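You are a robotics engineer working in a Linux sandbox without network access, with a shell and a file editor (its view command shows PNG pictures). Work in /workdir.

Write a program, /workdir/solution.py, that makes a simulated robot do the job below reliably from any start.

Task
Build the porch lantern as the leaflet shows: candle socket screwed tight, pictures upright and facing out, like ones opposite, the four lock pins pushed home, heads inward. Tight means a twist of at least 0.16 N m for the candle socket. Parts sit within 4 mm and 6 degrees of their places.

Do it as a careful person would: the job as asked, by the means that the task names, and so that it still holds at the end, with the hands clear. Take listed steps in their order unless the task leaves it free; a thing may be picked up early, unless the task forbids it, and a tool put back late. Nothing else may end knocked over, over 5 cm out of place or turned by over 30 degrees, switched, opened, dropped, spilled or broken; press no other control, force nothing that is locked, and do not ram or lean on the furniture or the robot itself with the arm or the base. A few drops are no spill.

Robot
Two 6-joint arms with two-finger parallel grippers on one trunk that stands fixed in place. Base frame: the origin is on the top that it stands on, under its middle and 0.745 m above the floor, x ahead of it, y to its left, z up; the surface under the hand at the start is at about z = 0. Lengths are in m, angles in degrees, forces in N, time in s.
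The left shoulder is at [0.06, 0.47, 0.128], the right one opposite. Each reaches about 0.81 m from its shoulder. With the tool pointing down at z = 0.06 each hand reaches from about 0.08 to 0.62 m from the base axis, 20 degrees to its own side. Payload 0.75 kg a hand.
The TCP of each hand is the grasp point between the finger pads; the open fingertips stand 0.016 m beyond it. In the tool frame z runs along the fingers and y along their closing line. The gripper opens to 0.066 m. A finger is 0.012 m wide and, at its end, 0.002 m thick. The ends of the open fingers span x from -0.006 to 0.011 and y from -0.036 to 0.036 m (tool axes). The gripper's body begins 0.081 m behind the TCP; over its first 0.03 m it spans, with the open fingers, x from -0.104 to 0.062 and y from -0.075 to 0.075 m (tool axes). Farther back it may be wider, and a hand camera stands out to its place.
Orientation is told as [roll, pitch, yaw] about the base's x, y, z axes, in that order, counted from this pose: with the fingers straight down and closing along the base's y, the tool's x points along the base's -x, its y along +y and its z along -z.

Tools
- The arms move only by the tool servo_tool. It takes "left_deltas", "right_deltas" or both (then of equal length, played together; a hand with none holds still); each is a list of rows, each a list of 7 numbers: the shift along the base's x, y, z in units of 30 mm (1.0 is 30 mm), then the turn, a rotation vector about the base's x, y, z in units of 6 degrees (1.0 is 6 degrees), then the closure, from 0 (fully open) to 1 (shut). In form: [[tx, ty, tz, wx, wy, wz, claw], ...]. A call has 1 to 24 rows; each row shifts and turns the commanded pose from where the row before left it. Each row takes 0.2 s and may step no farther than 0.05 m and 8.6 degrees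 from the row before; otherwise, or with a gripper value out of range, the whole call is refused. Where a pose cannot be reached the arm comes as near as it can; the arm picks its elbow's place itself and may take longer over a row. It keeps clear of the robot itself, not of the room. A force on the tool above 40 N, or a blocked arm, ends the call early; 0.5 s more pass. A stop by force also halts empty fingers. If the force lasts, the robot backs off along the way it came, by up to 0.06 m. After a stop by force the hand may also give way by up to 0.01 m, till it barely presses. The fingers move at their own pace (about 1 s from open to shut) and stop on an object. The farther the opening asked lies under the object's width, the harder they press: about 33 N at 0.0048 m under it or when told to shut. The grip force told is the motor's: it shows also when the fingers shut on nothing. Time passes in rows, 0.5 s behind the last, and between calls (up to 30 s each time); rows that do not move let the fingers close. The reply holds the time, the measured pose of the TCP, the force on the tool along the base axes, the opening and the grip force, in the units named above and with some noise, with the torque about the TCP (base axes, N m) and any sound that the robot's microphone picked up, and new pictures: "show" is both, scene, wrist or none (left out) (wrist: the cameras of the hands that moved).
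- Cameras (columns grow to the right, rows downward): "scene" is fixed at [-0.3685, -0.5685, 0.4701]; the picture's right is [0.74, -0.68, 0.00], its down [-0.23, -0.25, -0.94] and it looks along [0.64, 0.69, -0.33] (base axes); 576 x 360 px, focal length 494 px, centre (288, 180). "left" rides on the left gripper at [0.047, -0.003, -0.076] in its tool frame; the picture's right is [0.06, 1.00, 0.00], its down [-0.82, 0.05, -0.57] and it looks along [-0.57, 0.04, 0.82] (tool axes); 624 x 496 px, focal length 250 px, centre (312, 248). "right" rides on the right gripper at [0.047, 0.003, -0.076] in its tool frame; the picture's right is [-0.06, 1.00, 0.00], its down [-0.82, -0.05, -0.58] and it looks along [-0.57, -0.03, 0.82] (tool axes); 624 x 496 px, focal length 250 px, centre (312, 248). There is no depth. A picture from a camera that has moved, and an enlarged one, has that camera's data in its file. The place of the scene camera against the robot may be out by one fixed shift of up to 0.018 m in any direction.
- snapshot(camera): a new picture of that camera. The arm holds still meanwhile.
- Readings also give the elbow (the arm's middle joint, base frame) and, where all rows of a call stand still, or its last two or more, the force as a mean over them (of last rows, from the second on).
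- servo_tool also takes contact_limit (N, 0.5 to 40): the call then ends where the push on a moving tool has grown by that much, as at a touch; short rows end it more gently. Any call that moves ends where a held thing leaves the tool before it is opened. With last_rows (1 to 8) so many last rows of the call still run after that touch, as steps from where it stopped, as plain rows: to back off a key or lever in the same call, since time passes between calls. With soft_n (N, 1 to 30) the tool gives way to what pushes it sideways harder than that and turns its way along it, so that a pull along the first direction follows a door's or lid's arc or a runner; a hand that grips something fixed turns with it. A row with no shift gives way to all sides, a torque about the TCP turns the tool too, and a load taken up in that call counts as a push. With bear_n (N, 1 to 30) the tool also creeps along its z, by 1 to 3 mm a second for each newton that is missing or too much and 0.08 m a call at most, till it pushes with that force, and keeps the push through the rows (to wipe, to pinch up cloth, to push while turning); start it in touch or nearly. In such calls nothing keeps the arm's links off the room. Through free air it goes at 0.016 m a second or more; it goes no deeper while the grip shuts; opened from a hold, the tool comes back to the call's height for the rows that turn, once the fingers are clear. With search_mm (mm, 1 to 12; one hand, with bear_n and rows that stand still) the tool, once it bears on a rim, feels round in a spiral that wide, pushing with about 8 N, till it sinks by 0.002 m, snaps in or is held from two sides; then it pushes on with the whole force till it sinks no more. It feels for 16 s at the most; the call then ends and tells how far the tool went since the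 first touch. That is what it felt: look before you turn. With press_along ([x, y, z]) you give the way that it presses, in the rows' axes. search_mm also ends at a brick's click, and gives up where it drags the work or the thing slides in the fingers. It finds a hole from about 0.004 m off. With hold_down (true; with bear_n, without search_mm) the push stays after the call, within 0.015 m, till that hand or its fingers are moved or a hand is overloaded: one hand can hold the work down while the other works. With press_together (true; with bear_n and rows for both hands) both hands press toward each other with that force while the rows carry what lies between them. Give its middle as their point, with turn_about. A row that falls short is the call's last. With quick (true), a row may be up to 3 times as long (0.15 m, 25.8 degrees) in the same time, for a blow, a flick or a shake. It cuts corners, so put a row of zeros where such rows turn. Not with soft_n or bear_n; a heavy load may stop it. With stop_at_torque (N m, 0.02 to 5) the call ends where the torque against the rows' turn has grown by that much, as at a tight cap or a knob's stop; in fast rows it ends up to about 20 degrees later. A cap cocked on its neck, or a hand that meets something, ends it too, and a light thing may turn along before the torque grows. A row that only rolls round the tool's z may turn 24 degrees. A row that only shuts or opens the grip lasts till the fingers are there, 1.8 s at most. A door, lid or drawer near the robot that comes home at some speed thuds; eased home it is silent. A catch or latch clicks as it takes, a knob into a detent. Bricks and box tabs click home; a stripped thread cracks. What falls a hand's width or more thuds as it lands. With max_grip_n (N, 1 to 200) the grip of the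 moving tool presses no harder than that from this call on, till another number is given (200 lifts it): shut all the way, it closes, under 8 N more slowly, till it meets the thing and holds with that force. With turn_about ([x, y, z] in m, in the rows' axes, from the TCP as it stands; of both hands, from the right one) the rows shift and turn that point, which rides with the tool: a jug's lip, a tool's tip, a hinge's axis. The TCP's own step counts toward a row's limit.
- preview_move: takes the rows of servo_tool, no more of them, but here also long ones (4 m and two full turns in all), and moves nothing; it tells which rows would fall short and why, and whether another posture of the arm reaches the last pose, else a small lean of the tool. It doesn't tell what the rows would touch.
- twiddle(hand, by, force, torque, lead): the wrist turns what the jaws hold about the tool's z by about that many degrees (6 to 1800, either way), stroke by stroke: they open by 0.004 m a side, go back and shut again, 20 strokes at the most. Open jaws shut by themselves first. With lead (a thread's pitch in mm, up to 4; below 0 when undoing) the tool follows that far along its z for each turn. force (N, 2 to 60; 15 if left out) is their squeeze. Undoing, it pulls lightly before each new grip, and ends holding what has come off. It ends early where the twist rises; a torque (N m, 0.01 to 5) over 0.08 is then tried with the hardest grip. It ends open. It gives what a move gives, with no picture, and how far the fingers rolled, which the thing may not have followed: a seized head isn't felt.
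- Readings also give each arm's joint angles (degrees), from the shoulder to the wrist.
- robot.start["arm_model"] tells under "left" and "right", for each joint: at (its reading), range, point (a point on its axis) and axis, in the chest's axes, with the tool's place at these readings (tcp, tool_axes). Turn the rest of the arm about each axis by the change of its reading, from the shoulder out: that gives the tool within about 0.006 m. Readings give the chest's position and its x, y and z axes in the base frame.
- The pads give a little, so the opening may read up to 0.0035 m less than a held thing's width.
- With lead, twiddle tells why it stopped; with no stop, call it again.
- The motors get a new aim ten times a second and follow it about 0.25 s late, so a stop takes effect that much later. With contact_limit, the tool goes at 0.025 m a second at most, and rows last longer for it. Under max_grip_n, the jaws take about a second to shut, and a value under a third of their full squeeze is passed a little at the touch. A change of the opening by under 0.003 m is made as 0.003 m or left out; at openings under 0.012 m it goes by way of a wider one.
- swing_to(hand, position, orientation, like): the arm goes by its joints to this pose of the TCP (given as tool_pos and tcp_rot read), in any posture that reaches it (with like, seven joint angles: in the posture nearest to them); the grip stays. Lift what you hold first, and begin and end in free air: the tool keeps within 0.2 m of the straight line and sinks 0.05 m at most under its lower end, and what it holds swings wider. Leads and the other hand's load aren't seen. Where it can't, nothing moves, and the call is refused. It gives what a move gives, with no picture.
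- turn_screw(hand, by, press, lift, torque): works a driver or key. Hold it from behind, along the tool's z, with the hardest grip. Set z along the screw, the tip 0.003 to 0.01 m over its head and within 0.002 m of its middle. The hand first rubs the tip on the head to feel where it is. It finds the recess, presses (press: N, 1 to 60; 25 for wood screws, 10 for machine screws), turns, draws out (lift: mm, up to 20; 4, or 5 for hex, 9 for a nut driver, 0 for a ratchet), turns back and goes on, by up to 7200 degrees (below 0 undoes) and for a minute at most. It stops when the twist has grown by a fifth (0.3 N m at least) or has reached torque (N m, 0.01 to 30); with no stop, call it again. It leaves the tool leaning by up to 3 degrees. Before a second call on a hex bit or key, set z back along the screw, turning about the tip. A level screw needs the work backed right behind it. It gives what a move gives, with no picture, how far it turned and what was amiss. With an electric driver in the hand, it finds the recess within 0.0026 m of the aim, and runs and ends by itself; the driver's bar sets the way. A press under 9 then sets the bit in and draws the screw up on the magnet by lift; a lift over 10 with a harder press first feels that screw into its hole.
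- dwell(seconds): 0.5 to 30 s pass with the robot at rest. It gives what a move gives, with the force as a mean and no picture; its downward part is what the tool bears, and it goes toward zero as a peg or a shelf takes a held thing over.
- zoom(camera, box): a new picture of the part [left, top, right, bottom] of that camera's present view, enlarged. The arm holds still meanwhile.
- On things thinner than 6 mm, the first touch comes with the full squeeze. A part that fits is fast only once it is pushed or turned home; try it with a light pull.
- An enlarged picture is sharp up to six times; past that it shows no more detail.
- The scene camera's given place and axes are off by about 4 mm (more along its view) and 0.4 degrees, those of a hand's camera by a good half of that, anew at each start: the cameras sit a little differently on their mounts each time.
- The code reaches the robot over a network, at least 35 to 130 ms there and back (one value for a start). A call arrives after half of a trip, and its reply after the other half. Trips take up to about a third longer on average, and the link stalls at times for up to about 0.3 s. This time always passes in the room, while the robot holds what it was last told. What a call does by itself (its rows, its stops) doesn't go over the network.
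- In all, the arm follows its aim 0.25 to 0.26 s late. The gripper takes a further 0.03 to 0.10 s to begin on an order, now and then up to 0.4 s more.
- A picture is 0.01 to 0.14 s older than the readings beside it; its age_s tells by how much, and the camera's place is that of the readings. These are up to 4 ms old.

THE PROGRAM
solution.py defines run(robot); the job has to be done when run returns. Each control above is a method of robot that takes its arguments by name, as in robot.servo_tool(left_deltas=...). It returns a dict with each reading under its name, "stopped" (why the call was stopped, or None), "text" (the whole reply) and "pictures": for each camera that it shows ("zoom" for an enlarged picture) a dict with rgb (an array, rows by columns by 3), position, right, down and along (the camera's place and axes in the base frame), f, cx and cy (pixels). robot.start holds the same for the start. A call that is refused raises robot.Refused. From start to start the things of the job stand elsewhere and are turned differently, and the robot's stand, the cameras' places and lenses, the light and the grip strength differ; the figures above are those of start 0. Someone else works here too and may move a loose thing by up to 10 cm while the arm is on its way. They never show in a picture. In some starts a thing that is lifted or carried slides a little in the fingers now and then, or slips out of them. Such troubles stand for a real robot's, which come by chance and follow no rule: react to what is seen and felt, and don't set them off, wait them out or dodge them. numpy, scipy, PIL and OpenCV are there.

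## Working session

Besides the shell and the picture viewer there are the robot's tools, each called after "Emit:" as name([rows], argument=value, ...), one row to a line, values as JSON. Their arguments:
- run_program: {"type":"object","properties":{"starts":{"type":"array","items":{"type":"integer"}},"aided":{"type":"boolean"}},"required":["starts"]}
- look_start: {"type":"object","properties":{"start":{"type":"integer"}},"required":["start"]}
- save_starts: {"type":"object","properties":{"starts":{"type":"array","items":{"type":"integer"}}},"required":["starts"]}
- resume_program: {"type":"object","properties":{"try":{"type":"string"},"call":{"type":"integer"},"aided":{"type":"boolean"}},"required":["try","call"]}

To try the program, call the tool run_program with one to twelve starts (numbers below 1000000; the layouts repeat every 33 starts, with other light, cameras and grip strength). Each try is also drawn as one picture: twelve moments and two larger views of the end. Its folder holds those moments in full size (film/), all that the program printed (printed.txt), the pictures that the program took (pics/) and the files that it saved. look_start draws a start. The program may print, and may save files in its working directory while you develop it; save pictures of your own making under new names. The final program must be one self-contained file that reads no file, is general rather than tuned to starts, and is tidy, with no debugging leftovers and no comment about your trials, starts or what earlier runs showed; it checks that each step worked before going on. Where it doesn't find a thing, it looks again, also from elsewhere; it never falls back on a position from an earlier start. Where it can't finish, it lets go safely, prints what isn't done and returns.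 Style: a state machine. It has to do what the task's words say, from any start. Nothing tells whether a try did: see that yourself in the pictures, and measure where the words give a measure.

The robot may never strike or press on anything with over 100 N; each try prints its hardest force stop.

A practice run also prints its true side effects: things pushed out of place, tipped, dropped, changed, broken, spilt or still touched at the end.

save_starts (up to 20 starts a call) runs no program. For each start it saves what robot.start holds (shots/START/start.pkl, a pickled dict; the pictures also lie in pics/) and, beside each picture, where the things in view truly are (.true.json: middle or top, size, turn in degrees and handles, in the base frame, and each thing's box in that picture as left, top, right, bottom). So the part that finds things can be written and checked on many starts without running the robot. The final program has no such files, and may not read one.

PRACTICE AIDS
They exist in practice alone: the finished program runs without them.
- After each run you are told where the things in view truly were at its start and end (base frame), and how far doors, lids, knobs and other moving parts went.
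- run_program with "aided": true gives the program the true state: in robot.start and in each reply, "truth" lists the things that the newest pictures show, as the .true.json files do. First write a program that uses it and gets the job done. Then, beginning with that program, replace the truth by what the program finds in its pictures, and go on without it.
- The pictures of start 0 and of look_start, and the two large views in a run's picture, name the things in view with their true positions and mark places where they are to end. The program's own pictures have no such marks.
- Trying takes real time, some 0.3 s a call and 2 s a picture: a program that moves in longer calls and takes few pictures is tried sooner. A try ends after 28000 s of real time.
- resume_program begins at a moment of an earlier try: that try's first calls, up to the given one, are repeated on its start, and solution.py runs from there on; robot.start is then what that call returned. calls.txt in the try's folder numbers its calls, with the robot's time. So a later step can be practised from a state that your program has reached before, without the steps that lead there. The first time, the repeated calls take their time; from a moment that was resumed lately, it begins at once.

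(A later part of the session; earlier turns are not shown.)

```bash
cd /workdir; wc -l src/*.py; cat src/a_base.py src/b_shapes.py
```

```text
   179 src/a_base.py
   236 src/b_shapes.py
   191 src/c_vision.py
   237 src/d_world.py
   255 src/e_arm.py
   147 src/f_find.py
   138 src/g_plan.py
   248 src/h_eyes.py
   469 src/i_grips.py
   627 src/z_job.py
  2727 total
"""Builds the porch lantern with two arms.

The program keeps one estimate of both arms' calibration and of the pose of every part, and
improves it by fitting edge models of the parts to each picture. A state machine works through
the leaflet; every state checks its result by sight and touch before the next one begins.
"""
import collections
import contextlib
import itertools

import cv2
import numpy as np
from scipy.sparse.csgraph import dijkstra
from scipy.spatial import ConvexHull
from scipy.spatial.transform import Rotation

MM = 0.001
DEG = np.pi / 180
UP = np.array([0.0, 0.0, 1.0])
TOOL_DOWN = np.diag([-1.0, 1.0, -1.0])
RANDOM = np.random.default_rng(0)
norm = np.linalg.norm


class StepFailed(Exception):
    """A step did not give the result that it was meant to give."""


class Refusal(StepFailed):
    """The robot did not take a call, and nothing moved."""


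# ---------------------------------------------------------------- poses

def rot_x(angle):
    c, s = np.cos(angle), np.sin(angle)
    return np.array([[1, 0, 0], [0, c, -s], [0, s, c]])


def rot_y(angle):
    c, s = np.cos(angle), np.sin(angle)
    return np.array([[c, 0, s], [0, 1, 0], [-s, 0, c]])


def rot_z(angle):
    c, s = np.cos(angle), np.sin(angle)
    return np.array([[c, -s, 0], [s, c, 0], [0, 0, 1]])


def turn(vector):
    """Rotation matrix of a rotation vector."""
    return cv2.Rodrigues(np.array(vector, float))[0]


def turn_vector(matrix):
    """Rotation vector of a rotation or a pose."""
    return Rotation.from_matrix(matrix[:3, :3]).as_rotvec()


def pose(position=(0, 0, 0), rotation=None):
    result = np.eye(4)
    result[:3, 3] = position
    if rotation is not None:
        result[:3, :3] = rotation
    return result


def inverse(frame):
    return pose(-frame[:3, :3].T @ frame[:3, 3], frame[:3, :3].T)


def apply(frame, points):
    return np.asarray(points) @ frame[:3, :3].T + frame[:3, 3]


def raised(frame, height):
    return pose(UP * height) @ frame


def small_pose(step):
    """Pose of a six-vector: a shift and a rotation vector."""
    return pose(step[:3], turn(step[3:]))


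def difference(start, end):
    """Six-vector that leads from one pose to another, in the axes of the first."""
    between = inverse(start) @ end
    return np.r_[between[:3, 3], turn_vector(between)]


def blend(start, end, share):
    return start @ small_pose(difference(start, end) * share)


def adjoint(frame):
    """Takes a small motion in a frame's own axes to the axes of its parent."""
    (x, y, z), rotation = frame[:3, 3], frame[:3, :3]
    result = np.zeros((6, 6))
    result[:3, :3] = result[3:, 3:] = rotation
    result[:3, 3:] = np.array([[0, -z, y], [z, 0, -x], [-y, x, 0]]) @ rotation
    return result


def shortened(vector, amount):
    return vector * max(0, 1 - amount / (norm(vector) + 1e-9))


def limited(vector, length):
    return vector - shortened(vector, length)


def spread(shift, angle):
    """Covariance of a pose from its standard deviations in mm and degrees."""
    return np.diag(np.r_[np.ones(3) * shift * MM, np.ones(3) * angle * DEG] ** 2)


def yaw_of(frame):
    return np.arctan2(frame[1, 0], frame[0, 0])


def tilt_of(frame):
    return np.arccos(np.clip(frame[2, 2], -1, 1))


def tool_rotation(heading, lean, spin=0.0):
    """Tool that points down, leaned towards a heading and spun about its own axis."""
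    return rot_z(heading) @ rot_y(-lean) @ TOOL_DOWN @ rot_z(spin)


# ---------------------------------------------------------------- arm kinematics

UPPER_ARM = np.array([0.06, 0.0, 0.3])
UPPER, CRANK = norm(UPPER_ARM), np.arctan2(UPPER_ARM[0], UPPER_ARM[2])
FOREARM = 0.3
HAND = 0.1997
STRETCH = 0.601
JOINT_LOW = np.array([-150, -100, 14, -168, 9, -168]) * DEG
JOINT_HIGH = np.array([150, 68, 152, 168, 125, 168]) * DEG
JOINT_STOPS = np.array([[-172, -103, 13, -174, 3, -174], [172, 69.8, 156, 174, 125.8, 174]]) * DEG


def links(joints):
    """Poses of the upper arm, the forearm and the tool, seen from the shoulder."""
    upper = rot_z(joints[0]) @ rot_y(joints[1])
    fore = upper @ rot_y(joints[2])
    hand = fore @ rot_z(joints[3]) @ rot_y(joints[4]) @ rot_z(joints[5])
    elbow = upper @ UPPER_ARM
    tool = elbow + fore[:, 2] * FOREARM + hand[:, 2] * HAND
    return pose(rotation=upper), pose(elbow, fore), pose(tool, hand)


def forward(joints):
    return links(joints)[2]


def joint_twists(joints):
    """The tool's motion about the shoulder for a unit turn of each joint."""
    upper, fore, tool = links(joints)
    wrist = tool[:3, 3] - HAND * tool[:3, 2]
    points = np.array([upper[:3, 3], upper[:3, 3], fore[:3, 3], wrist, wrist, wrist])
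    axes = np.array([UP, upper[:3, 1], upper[:3, 1], fore[:3, 2],
                     fore[:3, :3] @ rot_z(joints[3])[:, 1], tool[:3, 2]])
    return np.vstack([np.cross(points, axes).T, axes.T])


def solve_joints(tools):
    """Joint angles for tool poses seen from the shoulder; beyond reach the arm is stretched."""
    x, y, z = np.moveaxis(tools[..., :3, 3] - HAND * tools[..., :3, 2], -1, 0)
    cosine = (x * x + y * y + z * z - UPPER ** 2 - FOREARM ** 2) / (2 * UPPER * FOREARM)
    bend, waist = np.arccos(np.clip(cosine, -1, 1)), np.arctan2(y, x)
    slope = np.arctan2(np.hypot(x, y), z) - np.arctan2(FOREARM * np.sin(bend), UPPER + FOREARM * np.cos(bend))
    first, second, third = np.moveaxis(tools[..., :3, :3], (-2, -1), (0, 1))
    ahead, left = np.cos(waist) * first + np.sin(waist) * second, np.cos(waist) * second - np.sin(waist) * first
    c, s = np.cos(slope + bend), np.sin(slope + bend)
    down, outward = c * ahead - s * third, s * ahead + c * third
    return np.stack([waist, slope - CRANK, bend + CRANK, np.arctan2(left[2], down[2]),
                     np.arctan2(np.hypot(left[2], down[2]), outward[2]), np.arctan2(outward[1], -outward[0])], -1)


# ---------------------------------------------------------------- shapes (lengths in mm)

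def rectangle(half_x, half_y, z, x=0.0, y=0.0):
    return np.array([(x + a * half_x, y + b * half_y, z)
                     for a, b in ((-1, -1), (1, -1), (1, 1), (-1, 1))], float)


def circle(radius, z, corners=32):
    angles = np.arange(corners) * 2 * np.pi / corners
    return np.c_[radius * np.cos(angles), radius * np.sin(angles), np.full(corners, z)]


def box(half_x, half_y, low, high, x=0.0, y=0.0):
    return np.r_[rectangle(half_x, half_y, low, x, y), rectangle(half_x, half_y, high, x, y)]


def drum(radius, low, high):
    return np.r_[circle(radius, low, 12), circle(radius, high, 12)]


def outline(corners):
    return list(zip(corners, np.roll(corners, -1, axis=0)))


def uprights(corners):
    return list(zip(*np.split(corners, 2)))


def wires(corners):
    low, high = np.split(corners, 2)
    return outline(low) + outline(high) + uprights(corners)


def along(edges, spacing):
    """Points spread over line segments, with the index of the segment of each."""
    counts = np.maximum(np.round(spacing), 1).astype(int)
    index = np.repeat(np.arange(len(edges)), counts)
    share = (np.arange(len(index)) - (np.cumsum(counts) - counts)[index] + 0.5) / counts[index]
    return edges[index, 0] + (edges[index, 1] - edges[index, 0]) * share[:, None], index


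class Shape:
    """Convex solids for collisions and sight lines, and the edges that show in a picture.

    A solid is given by its corners, a tube by its radius and the heights of its ends.
    """

    def __init__(self, solids, edges=(), tubes=(), symmetry=1, grain=6):
        self.solids, self.symmetry = solids, symmetry
        self.edges = np.array(edges, float).reshape(-1, 2, 3) * MM
        self.tubes = np.array(tubes, float).reshape(-1, 3) * MM
        self.corners = np.vstack(solids) * MM
        self.centre = (self.corners.min(0) + self.corners.max(0)) / 2
        self.half = self.corners.max(0) - self.centre
        self.radius = norm(self.corners - self.centre, axis=1).max()
        hulls = [ConvexHull(np.array(solid) * MM) for solid in solids]
        planes = [np.unique(hull.equations.round(7), axis=0) for hull in hulls]
        most = max(len(faces) for faces in planes)
        self.planes = np.array([np.resize(faces, (most, 4)) for faces in planes])
        sides = np.vstack([hull.points[hull.simplices[:, pair]]
                           for hull in hulls for pair in ([0, 1], [1, 2], [0, 2])])
        points, _ = along(sides, norm(sides[:, 1] - sides[:, 0], axis=1) / (grain * MM / 2))
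        faces = [np.array([(a, b, 1 - a - b) for a in shares for b in shares if a + b < 1]) @ triangle
                 for hull in hulls for triangle in hull.points[hull.simplices]
                 for shares in [np.arange(0.1, 1, min(0.02 / np.ptp(triangle, axis=0).max(), 1))]]
        points = np.vstack([self.corners, points, *faces])
        _, first = np.unique(np.round(points / (grain * MM)), axis=0, return_index=True)
        self.skin = points[np.union1d(first, np.arange(len(self.corners)))]

    def distance(self, points):
        """Lower bound of each point's distance from the shape; negative inside."""
        return (self.planes[..., :3] @ points.T + self.planes[..., 3:]).max(1).min(0)

    def blocks(self, points, eye, margin):
        """Which of the points the shape, grown by a margin, hides from an eye."""
        start = self.planes[..., :3] @ points.T + self.planes[..., 3:] - margin
        slope = self.planes[..., :3] @ (eye - points).T
        crossing = -start / np.where(np.abs(slope) < 1e-12, 1e-12, slope)
        enter = np.where(slope < 0, crossing, 0).max(1).clip(0)
        leave = np.where(slope >= 0, crossing, 1).min(1).clip(None, 1)
        return (leave > enter).any(0)

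    def contours(self, eye):
        """The edges, with the outlines of the tubes as an eye sees them."""
        lines = [self.edges]
        for radius, low, high in self.tubes:
            half = np.arccos(min(radius / max(np.hypot(eye[0], eye[1]), 1e-6), 1))
            for angle in np.arctan2(eye[1], eye[0]) + np.array([-half, half]):
                x, y = radius * np.cos(angle), radius * np.sin(angle)
                lines.append([[(x, y, low), (x, y, high)]])
        return np.concatenate(lines)


class Group:
    """Shapes that move as one and are fitted to a picture together; each has its pose in the group."""

    def __init__(self, members):
        self.members = [(where, inverse(where), shape) for where, shape in members]

    def blocks(self, points, eye, margin):
        return np.any([shape.blocks(apply(back, points), apply(back, eye), margin)
                       for _, back, shape in self.members], axis=0)

    def contours(self, eye):
        return np.concatenate([apply(where, shape.contours(apply(back, eye))) for where, back, shape in self.members])


PITCH = 60
BASE_TOP = 34
STUD_TOP = 42
POST_FOOT = 22
POST_BODY = 140
POST_TOP = 171
FRAME_THICKNESS = 12
PANEL_HALF_WIDTH = 53
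PANEL_HEIGHT = 139
SOCKET_HEIGHT = 30
SOCKET_FLOOR = 15
POST_PLACES = rectangle(32.5, 32.5, 31)
RACK_SLOTS = (-66, -22, 22, 66)
RACK_FLOOR = 8
CORNERS = ((-PITCH, -PITCH), (PITCH, -PITCH), (PITCH, PITCH), (-PITCH, PITCH))


def base_shape(half=80, low=10.5, mortise=6.9, stud=4):
    plate = box(half, half, low, BASE_TOP)
    edges = wires(plate) + outline(circle(stud - 1, STUD_TOP, 12))
    for x, y in CORNERS:
        edges += outline(rectangle(mortise, mortise, BASE_TOP, x, y))
    return Shape([plate, box(half - 6, half - 6, 0, low), drum(stud, BASE_TOP, STUD_TOP)], edges,
                 [(stud, BASE_TOP, STUD_TOP - 1)], 4)


def post_shape(half=10.85, body=POST_BODY, top=POST_TOP, foot=POST_FOOT, tenon=6, groove=3.3,
               bevel=1.5, hole=3, hole_low=12, hole_high=19):
    """Origin at the lower shoulder; grooves on the +x and +y faces, pin hole along x."""
    shaft = box(half, half, 0, body)
    head, heel = box(tenon, tenon, body, top - 2), box(tenon, tenon, 2 - foot, 0)
    edges = wires(shaft) + uprights(head) + uprights(heel)
    edges += outline(rectangle(tenon - bevel, tenon - bevel, top))
    edges += outline(rectangle(tenon - bevel, tenon - bevel, -foot))
    for side in (-1, 1):
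        edges += [((half, side * groove, 0), (half, side * groove, body)),
                  ((side * groove, half, 0), (side * groove, half, body))]
        window = rectangle((hole_high - hole_low) / 2, hole, side * tenon,
                           body + (hole_low + hole_high) / 2)
        edges += outline(window[:, ::-1])
    tips = [np.r_[block, rectangle(tenon - bevel, tenon - bevel, z)]
            for block, z in ((head, top), (heel, -foot))]
    return Shape([shaft] + tips, edges, grain=5)


def panel_shape(with_front, half=PANEL_HALF_WIDTH, thick=2.5, height=PANEL_HEIGHT, stile=8.9, rail=9.7):
    """Origin in the middle of the lower edge; the picture and the lattice over it face -y."""
    slab, left, right = box(half, thick, 0, height), stile - half, half - stile
    front = [((x, -thick, rail), (x, -thick, height - rail)) for x in (left, -34, -32, 32, 34, right)]
    front += [((left, -thick, z), (right, -thick, z)) for z in (rail, 23, 25, 33, 35, 104, 106, 114, 116, height - rail)]
    return Shape([slab], wires(slab) + front * with_front)


def frame_shape(half=76, thick=FRAME_THICKNESS, hole=6.6, window=46, bar=12, bow=22, top=44):
    """Origin in the middle of the underside; the handle runs along x."""
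    edges = wires(box(half, half, 0, thick))
    for x, y in CORNERS:
        edges += outline(rectangle(hole, hole, thick, x, y))
    for side in (-1, 1):
        edges += outline(rectangle(window, (window - bar) / 2, thick, y=side * (window + bar) / 2))
    handle = [box(bow + 3, 3, top - 6, top)] + [box(3, 3, thick, top, x) for x in (-bow, bow)]
    rim, middle = (half - window) / 2, (half + window) / 2
    bars = [box(half, bar, 0, thick)] + [box(half, rim, 0, thick, y=y) for y in (-middle, middle)]
    bars += [box(rim, half, 0, thick, x) for x in (-middle, middle)]
    return Shape(bars + handle, edges, symmetry=2)


def socket_shape(radius=21, lip=19, bore=17.75, sunk=28.8, neck=12.2, low=13):
    edges = outline(circle(radius, SOCKET_HEIGHT)) + outline(circle(lip, SOCKET_HEIGHT))
    edges += outline(circle(bore, sunk)) + outline(circle(radius, low)) + outline(circle(neck, 0, 24))
    return Shape([drum(radius, low, sunk), drum(neck, 0, low)], edges,
                 [(radius, low, SOCKET_HEIGHT), (neck, 0, low)], 0)


def candle_shape(radius=17, low=1.5, high=51.5, rim=15.9, top=53):
    edges = outline(circle(radius, low)) + outline(circle(rim, top))
    body = np.r_[drum(radius, low, high), circle(rim, top, 12), circle(rim, 0, 12)]
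    return Shape([body, drum(3.5, top, 73)], edges, [(radius, low, high)], 0)


def pin_shape(back=13.8, half=5.9, height=15.9, shank=2.7, high=6, taper=22, tip=1.6, tip_low=1,
              tip_high=4.2):
    """Origin on the ground under the front of the head; the tip points along +x."""
    head = box(back / 2, half, 0, height, -back / 2)
    stem = box(taper / 2, shank, 0, high, taper / 2)
    point = np.array([(26, -tip, tip_low), (26, tip, tip_low), (26, -tip, tip_high), (26, tip, tip_high)])
    edges = wires(head) + [stem[pair] for pair in ([0, 1], [3, 2], [4, 5], [7, 6])]
    edges += list(zip(stem[[1, 2, 5, 6]], point)) + outline(point[[0, 1, 3, 2]])
    return Shape([head, np.r_[stem, point]], edges, grain=4)


def holder_shape(half_x, half_y, height, symmetry, holes):
    block = box(half_x, half_y, 0, height)
    return Shape([block], wires(block) + [edge for hole in holes for edge in outline(hole)],
                 symmetry=symmetry, grain=8)


def on_leaflet(across, up):
    """Points of the leaflet, which leans back from the middle of its lower edge."""
    return np.array([(v * np.sin(30.5 * DEG), u, v * np.cos(30.5 * DEG)) for v in up for u in across])


def leaflet_shape(half=212, height=306):
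    sheet = on_leaflet((-half, half), (0, height))
    return Shape([np.r_[sheet, sheet + (4, 0, 0)]], outline(sheet[[0, 1, 3, 2]]), grain=20)


BASE, POST, FRAME = base_shape(), post_shape(), frame_shape()
PANEL, UNREAD_PANEL = panel_shape(True), panel_shape(False)
SOCKET, CANDLE, PIN, LEAFLET = socket_shape(), candle_shape(), pin_shape(), leaflet_shape()
POST_HOLDER = holder_shape(56, 56, 31, 4, [rectangle(6.6, 6.6, 31, x, y) for x, y, _ in POST_PLACES])
LANTERN = Shape([box(80, 80, 0, BASE_TOP + POST_TOP)], grain=10)
PANEL_HOLDER = holder_shape(62, 82, 26, 2, [rectangle(54, 3.1, 26, y=y) for y in RACK_SLOTS])

FINGER = Shape([np.r_[rectangle(6, 1, 16, 2.5, 1), rectangle(29, 12, -45, 2.5, 15),
                      rectangle(29, 12.5, -58, 2.5, 16), rectangle(22, 12, -78, 2.5, 16)]], grain=5)
PALM = Shape([box(30, 76, -108, -77), box(30, 24, -140, -84, -87), box(22, 14, -96, -70, 44),
              box(50, 30, -135, -85, -15), drum(55, -178, -130), drum(42, -235, -178)], grain=12)
FOREARM_LINK = Shape([box(28, 32, -30, 300)], grain=20)
UPPER_LINK = Shape([np.r_[box(30, 40, -30, 300), box(30, 40, 270, 330, 60)]], grain=25)
PEDESTAL = Shape([drum(75, -128, -45), drum(55, -45, 30)], grain=15)
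TRUNK = Shape([drum(48, 0, 50), drum(41, 0, 600) @ rot_y(25 * DEG) + (0, 0, 50)], grain=20)


def finger_poses(opening):
    """The two fingers in the tool's frame; one is the mirror image of the other."""
    return [pose((0, side * opening / 2, 0), np.diag([1.0, side, 1.0])) for side in (1, -1)]
```

```bash
cd /workdir; cat src/g_plan.py src/i_grips.py
```

```text
# ---------------------------------------------------------------- keeping clear

TRAVEL_MARGIN = 14 * MM
FAR = 35 * MM
OUTSIDE_HEIGHT = 0.27
TALLEST = 0.215
RETREATS = ((0, 0.03), (0, 0.07), (0, 0.12), (0, 0.18), (0.03, 0), (0.06, 0.02), (0.12, 0.04))
FOLDING = np.array([0, -0.25, 0.2, 0, -0.05, 0])


class Room:
    """What one arm has to keep clear of, as points on the surfaces."""

    def __init__(self, arm, skip=(), extra=(), slack=0.0):
        world = arm.world
        self.arm, self.floor, self.area = arm, world.floor - slack, world.area
        self.overreach = min(arm.room(arm.joints), 0) - 1.5 * DEG
        solids = world.solids([arm, arm.held, *skip]) + [(*solid, None) for solid in extra]
        solids += [(other.shoulder.local, PEDESTAL, None) for other in world.arms]
        clouds = [np.c_[apply(where, shape.skin),
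                        np.full(len(shape.skin), 12 * MM if isinstance(owner, Arm) else 0)]
                  for where, shape, owner in solids]
        self.cloud = np.vstack(clouds)
        self.pedestal = np.arange(len(self.cloud)) >= sum(len(cloud) for cloud in clouds[:-2])

    @staticmethod
    def distance(where, shape, cloud):
        local = (cloud[:, :3] - where[:3, 3]) @ where[:3, :3]
        near = (np.abs(local - shape.centre) < shape.half + FAR).all(1)
        return (shape.distance(local[near]) - cloud[near, 3]).min() if near.any() else FAR

    def gap(self, where, shape, cloud):
        """The gap to the things, to the floor and to what may stand outside the work area."""
        corners = apply(where, shape.corners)
        inside = np.minimum(corners[:, :2] - self.area[0], self.area[1] - corners[:, :2]).min(1)
        return min(self.distance(where, shape, cloud), corners[:, 2].min() - self.floor,
                   np.maximum(inside + TRAVEL_MARGIN, corners[:, 2] - OUTSIDE_HEIGHT).min())

    def clearance(self, joints, opening=None, load=None):
        """The least gap round the arm and a load (shape, pose in the tool); negative if none."""
        arm = self.arm
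        if arm.room(joints) < self.overreach:
            return -1.0
        solids = arm.solids(joints, opening)
        tool = solids[2][0]
        near = self.cloud[((self.cloud[:, :3] - tool[:3, 3]) ** 2).sum(1) < 0.28 ** 2]
        gaps = [self.gap(*solids[0], near), self.gap(*solids[1], near),
                self.gap(*solids[2], near) - 5 * MM,
                self.distance(*solids[3], self.cloud[~self.pedestal]) - 10 * MM,
                apply(solids[3][0], FOREARM_LINK.corners)[:, 2].min() - self.floor - 10 * MM,
                self.distance(*solids[4], self.cloud[~self.pedestal & (self.cloud[:, 2] > 0.15)]) - 10 * MM]
        if load:
            gaps.append(self.gap(tool @ load[1], load[0], near))
        return min(gaps)

    def free_roll(self, sense, opening):
        """How far the last joint can turn one way."""
        joints, step = self.arm.joints.copy(), np.r_[np.zeros(5), sense * 6 * DEG]
        while abs(joints[5] + step[5]) < 160 * DEG or joints[5] * sense < 0:
            if self.clearance(joints + step, opening) < 6 * MM:
                break
            joints += step
        return joints[5] - self.arm.joints[5]

    def route(self, goal, start=None):
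        """Joint angles from the present ones to a goal, round everything in the way."""
        arm = self.arm
        start = arm.joints if start is None else start
        load = arm.held and (arm.held.shape, arm.held.local)
        ends = [(arm.pose_at(joints), self.clearance(joints, load=load)) for joints in (start, goal)]

        def passable(joints):
            tool = arm.pose_at(joints)
            if load and tilt_of(tool @ load[1]) > 0.4 + max(tilt_of(end @ load[1]) for end, _ in ends):
                return False
            aways = [(max(norm(tool[:3, 3] - end[:3, 3]) - 0.03, 0), gap) for end, gap in ends]
            need = min(margin, *(gap - 1.5 * MM + min(0.2 + 30 * away ** 2, 0.8) * away for away, gap in aways))
            return self.clearance(joints, load=load) >= need

        nodes = [start, goal] + [arm.joints_for(raised(end @ pose(-UP * back), height))
                                 for end, _ in ends for back, height in RETREATS]
        blocked, cleared, tested = set(), set(), 2
        for margin in np.linspace(TRAVEL_MARGIN, 0.6 * TRAVEL_MARGIN, 11):
            nodes[tested:] = [joints for joints in nodes[tested:] if arm.room(joints) > 0 and passable(joints)]
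            tested, scaled = len(nodes), np.array(nodes) * JOINT_LEVERS
            lengths = norm(scaled[:, None] - scaled, axis=2) + 0.01
            for _ in range(200):
                for leg in blocked:
                    lengths[leg] = np.inf
                chain, length = cheapest_chain(lengths)
                if length == np.inf:
                    break
                for a, b in [leg for leg in zip(chain, chain[1:]) if leg not in cleared]:
                    steps = joint_line(nodes[a], nodes[b])
                    if not all(passable(steps[k]) for k in RANDOM.permutation(len(steps) - 1)):
                        blocked.add((a, b))
                        break
                    cleared.add((a, b))
                else:
                    return [nodes[index] for index in chain[1:]]
            for joints, (end, _) in zip((start, goal), ends):
                for _ in range(8):
                    place = blend(ends[0][0], ends[1][0], RANDOM.random())[:3, 3] + RANDOM.normal(0, 0.08, 3)
                    place[2] = RANDOM.uniform(0.15, 0.42)
                    nodes.append(arm.joints_for(pose(place, rot_z(RANDOM.normal(0, 1)) @ end[:3, :3])))
                    nodes.append(joints + RANDOM.normal(FOLDING, 0.1) * RANDOM.uniform(0.3, 2))
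        raise StepFailed(f'no free way for the {arm.name} arm')


JOINT_LEVERS = np.array([0.55, 0.5, 0.45, 0.25, 0.3, 0.12])


def joint_line(start, end):
    count = int(norm((end - start) * JOINT_LEVERS) / 0.016) + 1
    return [start + (end - start) * (k + 1) / count for k in range(count)]


def cheapest_chain(costs):
    """The cheapest way from the first node of a cost matrix to the second, and its cost."""
    total, before = dijkstra(np.where(np.isfinite(costs), costs + 1e-6, 0), indices=0, return_predecessors=True)
    chain = [1]
    while np.isfinite(total[1]) and chain[0] != 0:
        chain.insert(0, int(before[chain[0]]))
    return chain, total[1]


def travel(arm, joints):
    """Takes an arm through free air to joint angles."""
    arm.anchor()
    chain = [arm.joints] + Room(arm).route(joints)
    path = [step for a, b in zip(chain, chain[1:]) for step in joint_line(a, b)[::-2][::-1]]
    stopped = arm.follow(path + path[-1:], pace=0.025 if arm.held else 0.04)
    if stopped:
        raise StepFailed(f'the {arm.name} arm was stopped on its way: {stopped}')
    if norm(arm.pose()[:3, 3] - arm.pose_at(joints)[:3, 3]) > 6 * MM:
        arm.follow([joints])


# ---------------------------------------------------------------- grips and seats

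PINCH = np.array([2.5, 0, 10]) * MM
SPARE = 14 * MM
GRIPPED = spread([1.5, 0.9, 1.5], [1, 1.5, 1])
SLIDING = spread([4, 1.2, 4], [2, 5, 2])
LEANS = (0, 8, 16, 24, 32, 40, 48, 56, -8, -16, -24, -32, -40)
SQUARE = (0, 90, 180, 270)
ROUND = tuple(range(0, 360, 30))


class Grip:
    """The tool's pose in a part's frame when the fingers pinch a point of it."""

    def __init__(self, point, heading, lean, width, cost=0.0, pinch=PINCH):
        rotation = tool_rotation(heading * DEG, lean * DEG)
        self.pose = pose(np.array(point) * MM - rotation @ pinch, rotation)
        self.lean, self.width = lean, width * MM
        self.cost = cost + 0.6 * (lean / 60) ** 2 + 0.25 * (lean < 0)

    def suits(self, shape):
        points = apply(inverse(self.pose), shape.skin)
        return PALM.distance(points).min() > 6 * MM and all(
            FINGER.distance(apply(inverse(finger), points)).min() > MM
            for finger in finger_poses(self.width + 8 * MM))


def low_point(lean, gap):
    """Height of the pinch at which the finger tips keep a gap over the ground."""
    return gap + 6 * (np.cos(lean * DEG) + abs(np.sin(lean * DEG)))


def all_grips():
    grips = {
        BASE: [Grip((0, 0, BASE_TOP + low_point(lean, 1.5)), heading, lean, 8) for heading in ROUND for lean in LEANS],
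        SOCKET: [Grip((0, 0, 23), heading, lean, 42, pinch=PINCH * (0, 0, 1))
                 for heading in ROUND for lean in LEANS],
        CANDLE: [Grip((0, 0, 41), heading, lean, 34) for heading in ROUND for lean in LEANS],
        POST: [Grip((0, 0, height), heading, lean, 22, cost) for heading in SQUARE for lean in LEANS + (64,)
               for height, cost in ((126, 0), (105, 0.1), (80, 0.2))],
        PANEL: [Grip((x, 0, PANEL_HEIGHT - 7), heading, lean, 5, abs(x) / 90) for heading in (0, 180)
                for lean in LEANS + (64, 72, 80, -48, -56) for x in (0, -17, 17, -34, 34)],
        FRAME: [Grip((0, 0, low_point(lean, 2.5)), heading, lean, 24) for heading in (0, 180) for lean in LEANS],
        PIN: [Grip((x, 0, low_point(lean, 3.5)), heading, lean, 12, cost) for heading in (0, 180)
              for lean in LEANS for x, cost in ((-7.5, 0), (-10.5, 0.4))],
    }
    grips[PIN] += [Grip((-6.9, 0, low_point(lean, 7.5)), heading, lean, 14, 0.3)
                   for heading in (90, 270) for lean in LEANS]
    grips[PANEL] += [Grip((side * 47, 0, height), 90 + side * 90, lean, 5, 0.2) for side in (-1, 1)
                     for height in (130, 100, 65) for lean in (30, 45, 60, 75, 90)]
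    return {shape: [grip for grip in found if grip.suits(shape)] for shape, found in grips.items()}


GRIPS = all_grips()


def take_in_hand(body, arm, grip):
    """Notes that the fingers hold a part; their pads centre and square it, but let it slide between them."""
    pads = grip.pose @ pose(PINCH)
    offset = difference(arm.pose() @ pose(PINCH), body.pose() @ pads) * (1, 0, 1, 0, 1, 0)
    axes = adjoint(pads)
    body.put(arm.tool, arm.pose() @ pose(PINCH) @ small_pose(offset) @ inverse(pads),
             *(axes @ covariance @ axes.T for covariance in (GRIPPED, SLIDING)))
    arm.held, arm.grip = body, grip


class Seat:
    """A place for a part: its pose on a parent, and the way in.

    The part first touches `depth` before it is home. Each pair holds a point of the part, a mate,
    and the point of the mate that the first one has to meet there.
    """

    def __init__(self, parent, local, depth=0, pairs=(), play=1.0, way=-UP, lead_in=0):
        self.parent, self.local, self.way, self.body = parent, local, np.array(way, float), None
        self.depth, self.play, self.lead_in = depth * MM, play * MM, lead_in * MM
        self.keys = np.array([key for key, _, _ in pairs], float).reshape(-1, 3) * MM
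        self.mates = [mate for _, mate, _ in pairs]
        self.marks = np.array([mark for _, _, mark in pairs], float).reshape(-1, 3) * MM

    def home(self):
        return self.local if self.parent is None else self.parent.pose() @ self.local

    def targets(self):
        return np.array([apply(mate.pose(), mark) for mate, mark in zip(self.mates, self.marks)])

    def entry(self, gap):
        """The part's pose a gap before the first touch, in line with its mates as they stand."""
        where = self.home() @ pose(-self.way * self.depth)
        if self.mates:
            targets = apply(inverse(where), self.targets())
            keys, spans = self.keys - self.keys.mean(0), targets - targets.mean(0)
            twist = rot_z(np.arctan2(np.cross(keys, spans)[:, 2].sum(), (keys * spans).sum() + 1e-9))
            where = where @ pose(targets.mean(0) - twist @ self.keys.mean(0), twist)
        return where @ pose(-self.way * gap)

    def waiting(self):
        """The part's pose while it is lined up, clear of everything."""
        if self.way[2]:
            return self.entry(self.lead_in + HOVER)
        return raised(self.entry(HOVER / 2), HOVER / 2)

    def path(self, gap):
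        """Like `entry`, but past the first touch it leads over to the home pose."""
        if gap >= 0 or not self.depth:
            return self.entry(gap)
        return blend(self.entry(0), self.home(), -gap / self.depth)

    def across(self):
        return np.eye(3) - np.outer(self.way, self.way)

    def heading(self):
        return self.home()[:3, :3] @ self.way

    def shortfall(self, body):
        """How far a part still has to go along the way in."""
        return (self.home() - body.pose())[:3, 3] @ self.heading()

    def depth_doubt(self, body):
        """The standard deviation of the shortfall."""
        return np.sqrt(self.way @ body.world.doubt(self.parent, body)[:3, :3] @ self.way)

    def doubt(self, body):
        """The standard deviation of the sideways miss where it is largest, as a vector along that miss."""
        worst = np.zeros(3)
        for key, mate in zip(self.keys, self.mates):
            rows = self.across() @ adjoint(pose(-key))[:3]
            values, axes = np.linalg.eigh(rows @ body.world.doubt(mate, body) @ rows.T)
            worst = max(worst, axes[:, -1] * np.sqrt(values[-1]), key=norm)
        return body.pose()[:3, :3] @ worst


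def turned(angle, position):
    return pose(rotation=rot_z(angle * DEG)) @ pose(np.array(position) * MM)


def socket_seats(base):
    return [Seat(base, turned(yaw, (0, 0, BASE_TOP)), STUD_TOP - BASE_TOP,
                 [((0, 0, 0), base, (0, 0, STUD_TOP))], 0.8) for yaw in ROUND]


def candle_seats(socket):
    return [Seat(socket, turned(yaw, (0, 0, SOCKET_FLOOR)), SOCKET_HEIGHT - SOCKET_FLOOR,
                 [((0, 0, 0), socket, (0, 0, SOCKET_HEIGHT))], 1.2) for yaw in ROUND]


def post_seat(base, corner):
    return Seat(base, turned(90 * corner, (-PITCH, -PITCH, BASE_TOP)), POST_FOOT,
                [((0, 0, -POST_FOOT), base, (*CORNERS[corner], BASE_TOP))], 1.0)


def panel_seat(base, posts, side):
    pairs = [((-PANEL_HALF_WIDTH, 0, 0), posts[side], (7, 0, POST_BODY)),
             ((PANEL_HALF_WIDTH, 0, 0), posts[(side + 1) % 4], (0, 7, POST_BODY))]
    return Seat(base, turned(90 * side, (0, -PITCH, BASE_TOP)), POST_BODY, pairs, 0.6,
                lead_in=POST_TOP - POST_BODY)


def frame_seat(base, posts, quarter):
    pairs = [((*corner, 0), posts[(index + quarter) % 4], (0, 0, POST_TOP))
             for index, corner in enumerate(CORNERS)]
    return Seat(base, turned(90 * quarter, (0, 0, BASE_TOP + POST_BODY)), POST_TOP - POST_BODY, pairs, 1.0)


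def pin_seat(post):
    floor = POST_BODY + FRAME_THICKNESS
    return Seat(post, turned(180, (-6, 0, floor)), 26, [((26, 0, 3), post, (6, 0, floor + 3.6))], 0.7,
                (1, 0, 0))


# ---------------------------------------------------------------- choosing the way to move a part

HOVER = 16 * MM
STANDOFF = 25 * MM
LOOSE = 8 * MM
SHORT_STOPS = {PANEL: np.arange(0, 60, 8) * MM, PIN: np.array([0, 12, 17]) * MM}
HAND_GAP = 25 * MM
RELAY_COST = 0.6
PINCHED = 25.8 * MM
EASY_REACH = 0.56
LONGEST_DRAG = 0.11
FEWEST_GRIPS = 8
< truncated lines 321-336 >
...p, seat=None, short=0.0, then=None):
        self.body, self.arm, self.grip, self.seat = body, arm, grip, seat
        self.short, self.then = short, then


def strain(arm, tools):
    """Cost of reaching a series of tool poses; infinite where one is out of reach."""
    tools = np.array(tools)
    least = arm.room(arm.joints_for(tools)).min(0)
    cost = 2 * np.maximum(0, 1 - least / (14 * DEG)) ** 2 + norm(tools[0][..., :3, 3] - arm.nominal[:3, 3], axis=-1)
    return np.where(least > 0.5 * DEG, cost, np.inf)[()]


def crowding(room, stations):
    """Cost of the narrowest gap round the hand at a series of tool poses, each with its opening."""
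    least = FAR
    for tool, opening in stations:
        least = min(least, room.clearance(room.arm.joints_for(tool), opening))
        if least < 2.5 * MM:
            return np.inf
    return max(0, 1 - least / (12 * MM))


def drawn_back(tool, distance=STANDOFF):
    return tool @ pose(-UP * distance)


def take_cost(room, grip, where, lift):
    """Cost of gripping a part at a pose and lifting it."""
    tool, opening = where @ grip.pose, grip.width + SPARE
    cost = strain(room.arm, [tool, drawn_back(tool), raised(tool, lift)])
    return cost + crowding(room, [(tool, opening), (drawn_back(tool), opening)]) if cost < np.inf else cost


def cheapest(options):
    return min(options, key=lambda option: option[0])


def nearest_arm(arms, point):
    return min(arms, key=lambda arm: norm(arm.nominal[:3, 3] - point))


def hand_gap(first, second):
    """The room between two hands on one part."""
    hands = [[(grip.pose @ finger, FINGER) for finger in finger_poses(grip.width + SPARE)] + [(grip.pose, PALM)]
             for grip in (first, second)]
    return min(shape.distance(apply(inverse(where) @ frame, other.skin)).min()
               for (where, shape), (frame, other) in itertools.product(*hands))


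class Planner:
    """Finds the chain of grips that brings one of some like parts into one of some seats.

    A hold is an arm with a grip. Tall parts change holds in the air, the others on the table.
    After failures, some noise on the costs makes the next try a different one.
    """

    def __init__(self, world, bodies, seats, noise=0.0):
        self.world, self.bodies, self.seats, self.shape = world, bodies, seats, bodies[0].shape
        self.holds, self.noise = list(itertools.product(world.arms, GRIPS[self.shape])), noise
        self.awkwardness = np.array([grip.cost for _, grip in self.holds]) + noise * RANDOM.random(len(self.holds))
        self.rooms = {(arm, body): Room(arm, [body, *world.arms], slack=7 * MM)
                      for arm in world.arms for body in bodies}
        self.in_air = self.shape in (POST, PANEL)
        self.shorts = SHORT_STOPS.get(self.shape, np.zeros(1))

    def leave_cost(self, arm, grip, seat, shorts, via):
        """Cost of moving a part from a pose into its seat, and how early the hand best lets go."""
        home, opening, best = seat.home(), grip.width + LOOSE, (np.inf, 0.0)
        if self.shape is SOCKET and seat.parent and grip.lean:
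            return best
        effort = strain(arm, [via @ grip.pose, home @ grip.pose, drawn_back(home @ grip.pose)])
        for short in shorts:
            cost, tool = effort + short / (30 * MM), home @ pose(-seat.way * short) @ grip.pose
            if cost < best[0]:
                cost += crowding(self.rooms[arm, self.bodies[0]], [
                    (tool, opening), (tool, grip.width), (drawn_back(tool), opening), (via @ grip.pose, opening)])
                best = min(best, (cost, short))
        return best

    def beginning(self, arm, grip):
        """The cheapest way to get a part into a hold: its cost and the part."""
        for holder in self.world.arms:
            if holder.held:
                return 0.0 if holder is arm and holder.grip is grip else np.inf, holder.held
        return cheapest((take_cost(self.rooms[arm, body], grip, body.pose(), body.sunk + HOVER), body)
                        for body in self.bodies)

    def endings(self, seat):
        """For each hold the cost of going on into a seat, how early the hand lets go, and the seat."""
        shorts, waiting = self.shorts, seat.waiting()
        if self.shape is PIN and not (seat.parent and self.finish(seat, shorts[-1])):
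            shorts = shorts[:1]
        return [(*self.leave_cost(arm, grip, seat, shorts, waiting), seat) for arm, grip in self.holds]

    def finish(self, seat, out):
        """The best move for a part that stands some way out of its seat, or None."""
        out = max(out, 0)
        body, where, options = self.bodies[0], seat.home() @ pose(-seat.way * out), [(np.inf, None)]
        for (arm, grip), awkwardness in zip(self.holds, self.awkwardness):
            cost = take_cost(self.rooms[arm, body], grip, where, 0.0) + awkwardness
            if cost < cheapest(options)[0]:
                more, short = self.leave_cost(arm, grip, seat, self.shorts[self.shorts < max(out - LOOSE, MM)], where)
                options.append((cost + more, Move(body, arm, grip, seat, short)))
        for arm, heading, lean in itertools.product(self.world.arms, (90, 270), LEANS) if self.shape is PIN else ():
            grip = Pinch(heading, lean, out)
            cost = take_cost(self.rooms[arm, body], grip, where, 0.0) + grip.cost + self.noise * RANDOM.random()
            options.append((cost, Move(body, arm, grip, seat)))
        return cheapest(options)[1]

    def relay_places(self):
        """Poses of the part at which it can change holds."""
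        if self.in_air:
            turns = [rot_z(yaw * DEG) @ rot_y(tilt * DEG) for yaw in range(0, 360, 15) for tilt in (0, 25, -25, 50, -50)]
            return np.array([pose(spot - rotation @ self.shape.centre, rotation) for rotation in turns
                             for spot in lattice((0.18, 0.26, 0.34), (-0.12, 0, 0.12), (0.17, 0.24, 0.31))])
        spots = free_spots(self.rooms[self.world.arms[0], self.bodies[0]], self.shape.radius)
        return np.array([pose(spot, rot_z(yaw * DEG)) for spot in spots for yaw in ROUND]).reshape(-1, 4, 4)

    def relay_costs(self, places):
        """The cost of each hold at each place, and the least cost of changing from each hold to each."""
        reach = np.array([strain(arm, [places @ grip.pose, drawn_back(places @ grip.pose, 2 * STANDOFF)])
                          for arm, grip in self.holds], np.float32)
        reach += 0.3 * (1 - places[:, 2, 2])
        changes = np.array([(reach[:, row < np.inf] + row[row < np.inf]).min(1, initial=np.inf) for row in reach])
        if self.in_air:
            sides = np.array([arm.side for arm, _ in self.holds])
            changes[sides[:, None] == sides] = np.inf
            for point, least in (((0, 0, 0.01), 0.055), ((0, 0, -0.12), 0.2)):
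                points = np.array([apply(grip.pose, point) for _, grip in self.holds])
                changes[norm(points[:, None] - points, axis=2) < least] = np.inf
        return reach, changes / 2 + RELAY_COST

    def relay_fits(self, body, where, giving, taking):
        """Whether both holds have room at a place."""
        if not self.in_air:
            return sum(take_cost(self.rooms[arm, body], grip, where, HOVER) for arm, grip in (giving, taking)) < 3.5
        (giver, first), (taker, second) = giving, taking
        joints = giver.joints_for(where @ first.pose)
        if self.rooms[giver, body].clearance(joints, first.width, (self.shape, inverse(first.pose))) < 22 * MM:
            return False
        room = Room(taker, [body, *self.world.arms], giver.solids(joints, first.width))
        return all(room.clearance(taker.joints_for(drawn_back(where @ second.pose, back)),
                                  second.width + SPARE) > 18 * MM for back in (0, 2 * STANDOFF))

    def relay_place(self, body, places, reach, first, second):
        """A place with room for the change between two holds, or None."""
        giving, taking = self.holds[first], self.holds[second]
        if self.in_air and hand_gap(giving[1], taking[1]) < HAND_GAP:
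            return None
        costs = reach[first] + reach[second]
        ranked = np.argsort(costs)[:min((costs < np.inf).sum(), 150)]
        tried = np.unique((np.linspace(0, 1, 14) ** 2 * (len(ranked) - 1)).astype(int))
        return next((place for place in places[ranked[tried]] if self.relay_fits(body, place, giving, taking)), None)

    def relayed_chain(self, costs, starts):
        """The cheapest chain whose changes of hold all have a place: its holds, its cost and those places."""
        places, found = self.relay_places(), {}
        reach, changes = self.relay_costs(places)
        costs = costs.copy()
        costs[2:, 2:] = changes + self.awkwardness
        for _ in range(600):
            chain, cost = cheapest_chain(costs)
            holds = [node - 2 for node in chain[1:-1]]
            for pair in zip(holds, holds[1:]):
                if pair not in found:
                    found[pair] = self.relay_place(starts[holds[0]][1], places, reach, *pair)
                if found[pair] is None:
                    costs[pair[0] + 2, pair[1] + 2] = np.inf
                    break
            else:
                return cost, holds, found
        return np.inf, [], found

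    def best(self):
        """The cost of the best chain, and its first move; None if there is none."""
        starts = [self.beginning(*hold) for hold in self.holds]
        ends = [cheapest(options) for options in zip(*map(self.endings, self.seats))]
        costs = np.full((len(self.holds) + 2,) * 2, np.inf)
        costs[0, 2:] = [start[0] for start in starts] + self.awkwardness
        costs[2:, 1] = [end[0] for end in ends]
        chain, cost = cheapest_chain(costs)
        holds, places = [node - 2 for node in chain[1:-1]], {}
        if cost > costs[0].min() + costs[:, 1].min() + RELAY_COST + 0.4:
            cost, holds, places = cheapest([(cost, holds, places), self.relayed_chain(costs, starts)])
        if not holds:
            return cost, None
        body, (_, short, seat) = starts[holds[0]][1], ends[holds[0]]
        if len(holds) == 1:
            return cost, Move(body, *self.holds[holds[0]], seat, short)
        then = Move(body, *self.holds[holds[1]]) if self.in_air else None
        return cost, Move(body, *self.holds[holds[0]], Seat(None, places[holds[0], holds[1]]), then=then)


def free_spots(room, radius):
    """Places on the table with room for a thing of some size."""
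    low = room.cloud[room.cloud[:, 2] < 0.2, :2]
    return [spot for spot in lattice(np.arange(0.12, 0.5, 0.04), np.arange(-0.28, 0.5, 0.04), [0])
            if norm(low - spot[:2], axis=1).min() > radius + 0.03]


def set_down(arm):
    """Lowers what a hand holds to a free place on the table, as nearly upright as may be."""
    body, room = arm.held, Room(arm)
    spots = sorted(free_spots(room, min(body.shape.radius, 0.06)), key=lambda spot: norm(spot - body.middle()))
    for tilt, spot, yaw in itertools.product((0, 45, -45, 90, -90), spots, ROUND):
        rotation = rot_z(yaw * DEG) @ rot_x(tilt * DEG)
        height = HOVER - (body.shape.corners @ rotation[2]).min()
        joints = arm.joints_for(pose(spot + UP * height, rotation) @ inverse(body.local))
        if arm.room(joints) > 5 * DEG and room.clearance(joints, load=(body.shape, body.local)) > TRAVEL_MARGIN:
            travel(arm, joints)
            arm.shift(-UP * (body.corners()[:, 2].min() + MM))
            return
    raise StepFailed(f'there is no place to set the {body.name} down')


def building_place(world, base, movable):
    """The pose, near the base's own, at which the arms reach all its corners; small things may have to make way."""
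    shoulders = np.array([arm.nominal[:2, 3] for arm in world.arms])
    solids = world.solids([base, *world.arms])
    clouds = [apply(where, shape.skin) for where, shape, _ in solids]
    small = np.array([owner in movable for _, _, owner in solids])

    def gaps(shift):
        back = inverse(pose(shift) @ base.pose())
        return np.array([LANTERN.distance(apply(back, cloud)).min() for cloud in clouds])

    def farness(shift):
        corners = apply(pose(shift) @ base.pose(), rectangle(PITCH, PITCH, 0) * MM)[:, None, :2]
        reaches = norm(corners - shoulders, axis=2)
        return max(reaches.min(1).max(), EASY_REACH) + 0.4 * max(reaches[:, 0].max() - EASY_REACH - 0.04, 0) \
            + 0.15 * norm(shift)
    heights = np.array([cloud[:, 2].max() for cloud in clouds])
    needed = np.minimum(gaps(np.zeros(3)) - 2 * MM, np.clip(heights / 3, 18 * MM, 60 * MM))
    best = (farness(np.zeros(3)) - 20 * MM, np.zeros(3))
    for shift in lattice(*[np.arange(-LONGEST_DRAG, LONGEST_DRAG, 0.01)] * 2, [0]):
        if 0.02 < norm(shift) < LONGEST_DRAG and farness(shift) < best[0]:
            barring = (gaps(shift) < needed) | (np.min([gaps(shift * k / 4) for k in (1, 2, 3)], 0) < 12 * MM)
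            if not barring[~small].any():
                best = cheapest([best, (farness(shift) + 12 * MM * barring.sum(), shift)])
    return pose(best[1]) @ base.pose()


def plan_clearing(world, body, future, used_up):
    """A move that takes a small part from where future solids would hit it or shut it in; else None."""
    rooms = [Room(arm, [body, *used_up, *world.arms], future, 7 * MM) for arm in world.arms]

    def gap(where):
        return min(shape.distance(apply(inverse(frame) @ where, body.shape.skin)).min() for frame, shape in future)

    def suits(where, count):
        costs = (take_cost(room, grip, where, HOVER) for room in rooms for grip in GRIPS[body.shape])
        return gap(where) > 10 * MM and len(list(itertools.islice(filter(np.isfinite, costs), count))) == count
    if gap(body.pose()) > 0.15 or suits(body.pose(), FEWEST_GRIPS):
        return None
    spots = free_spots(Room(world.arms[0], [body, *world.arms]), body.shape.radius + 0.02)
    spots.sort(key=lambda spot: abs(norm(spot - nearest_arm(world.arms, body.middle()).nominal[:3, 3]) - 0.42)
               - min(gap(pose(spot)), 0.14))
    places = (pose(spot, rot_z(yaw * DEG)) for spot in spots for yaw in (0, 60, 120, 180, 240, 300))
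    roomy = (place for place in places if suits(place, 2 * FEWEST_GRIPS))
    seats = [Seat(None, place) for place in itertools.islice(roomy, 6)]
    return Planner(world, [body], seats).best()[1] if seats else None


def plan_move(world, bodies, seats, noise):
    """The next move for some like parts; far seats come first, since filled near ones bar the way."""
    groups = [seats]
    if bodies[0].shape in (POST, PIN):
        arm = nearest_arm(world.arms, np.mean([seat.home()[:3, 3] for seat in seats], 0) + bodies[0].middle())
        groups = [[seat] for seat in sorted(seats, key=lambda seat: -norm((seat.home() - arm.nominal)[:3, 3]))]
    moves = (Planner(world, bodies, group, noise).best()[1] for group in groups)
    return next(filter(None, moves), None)
```

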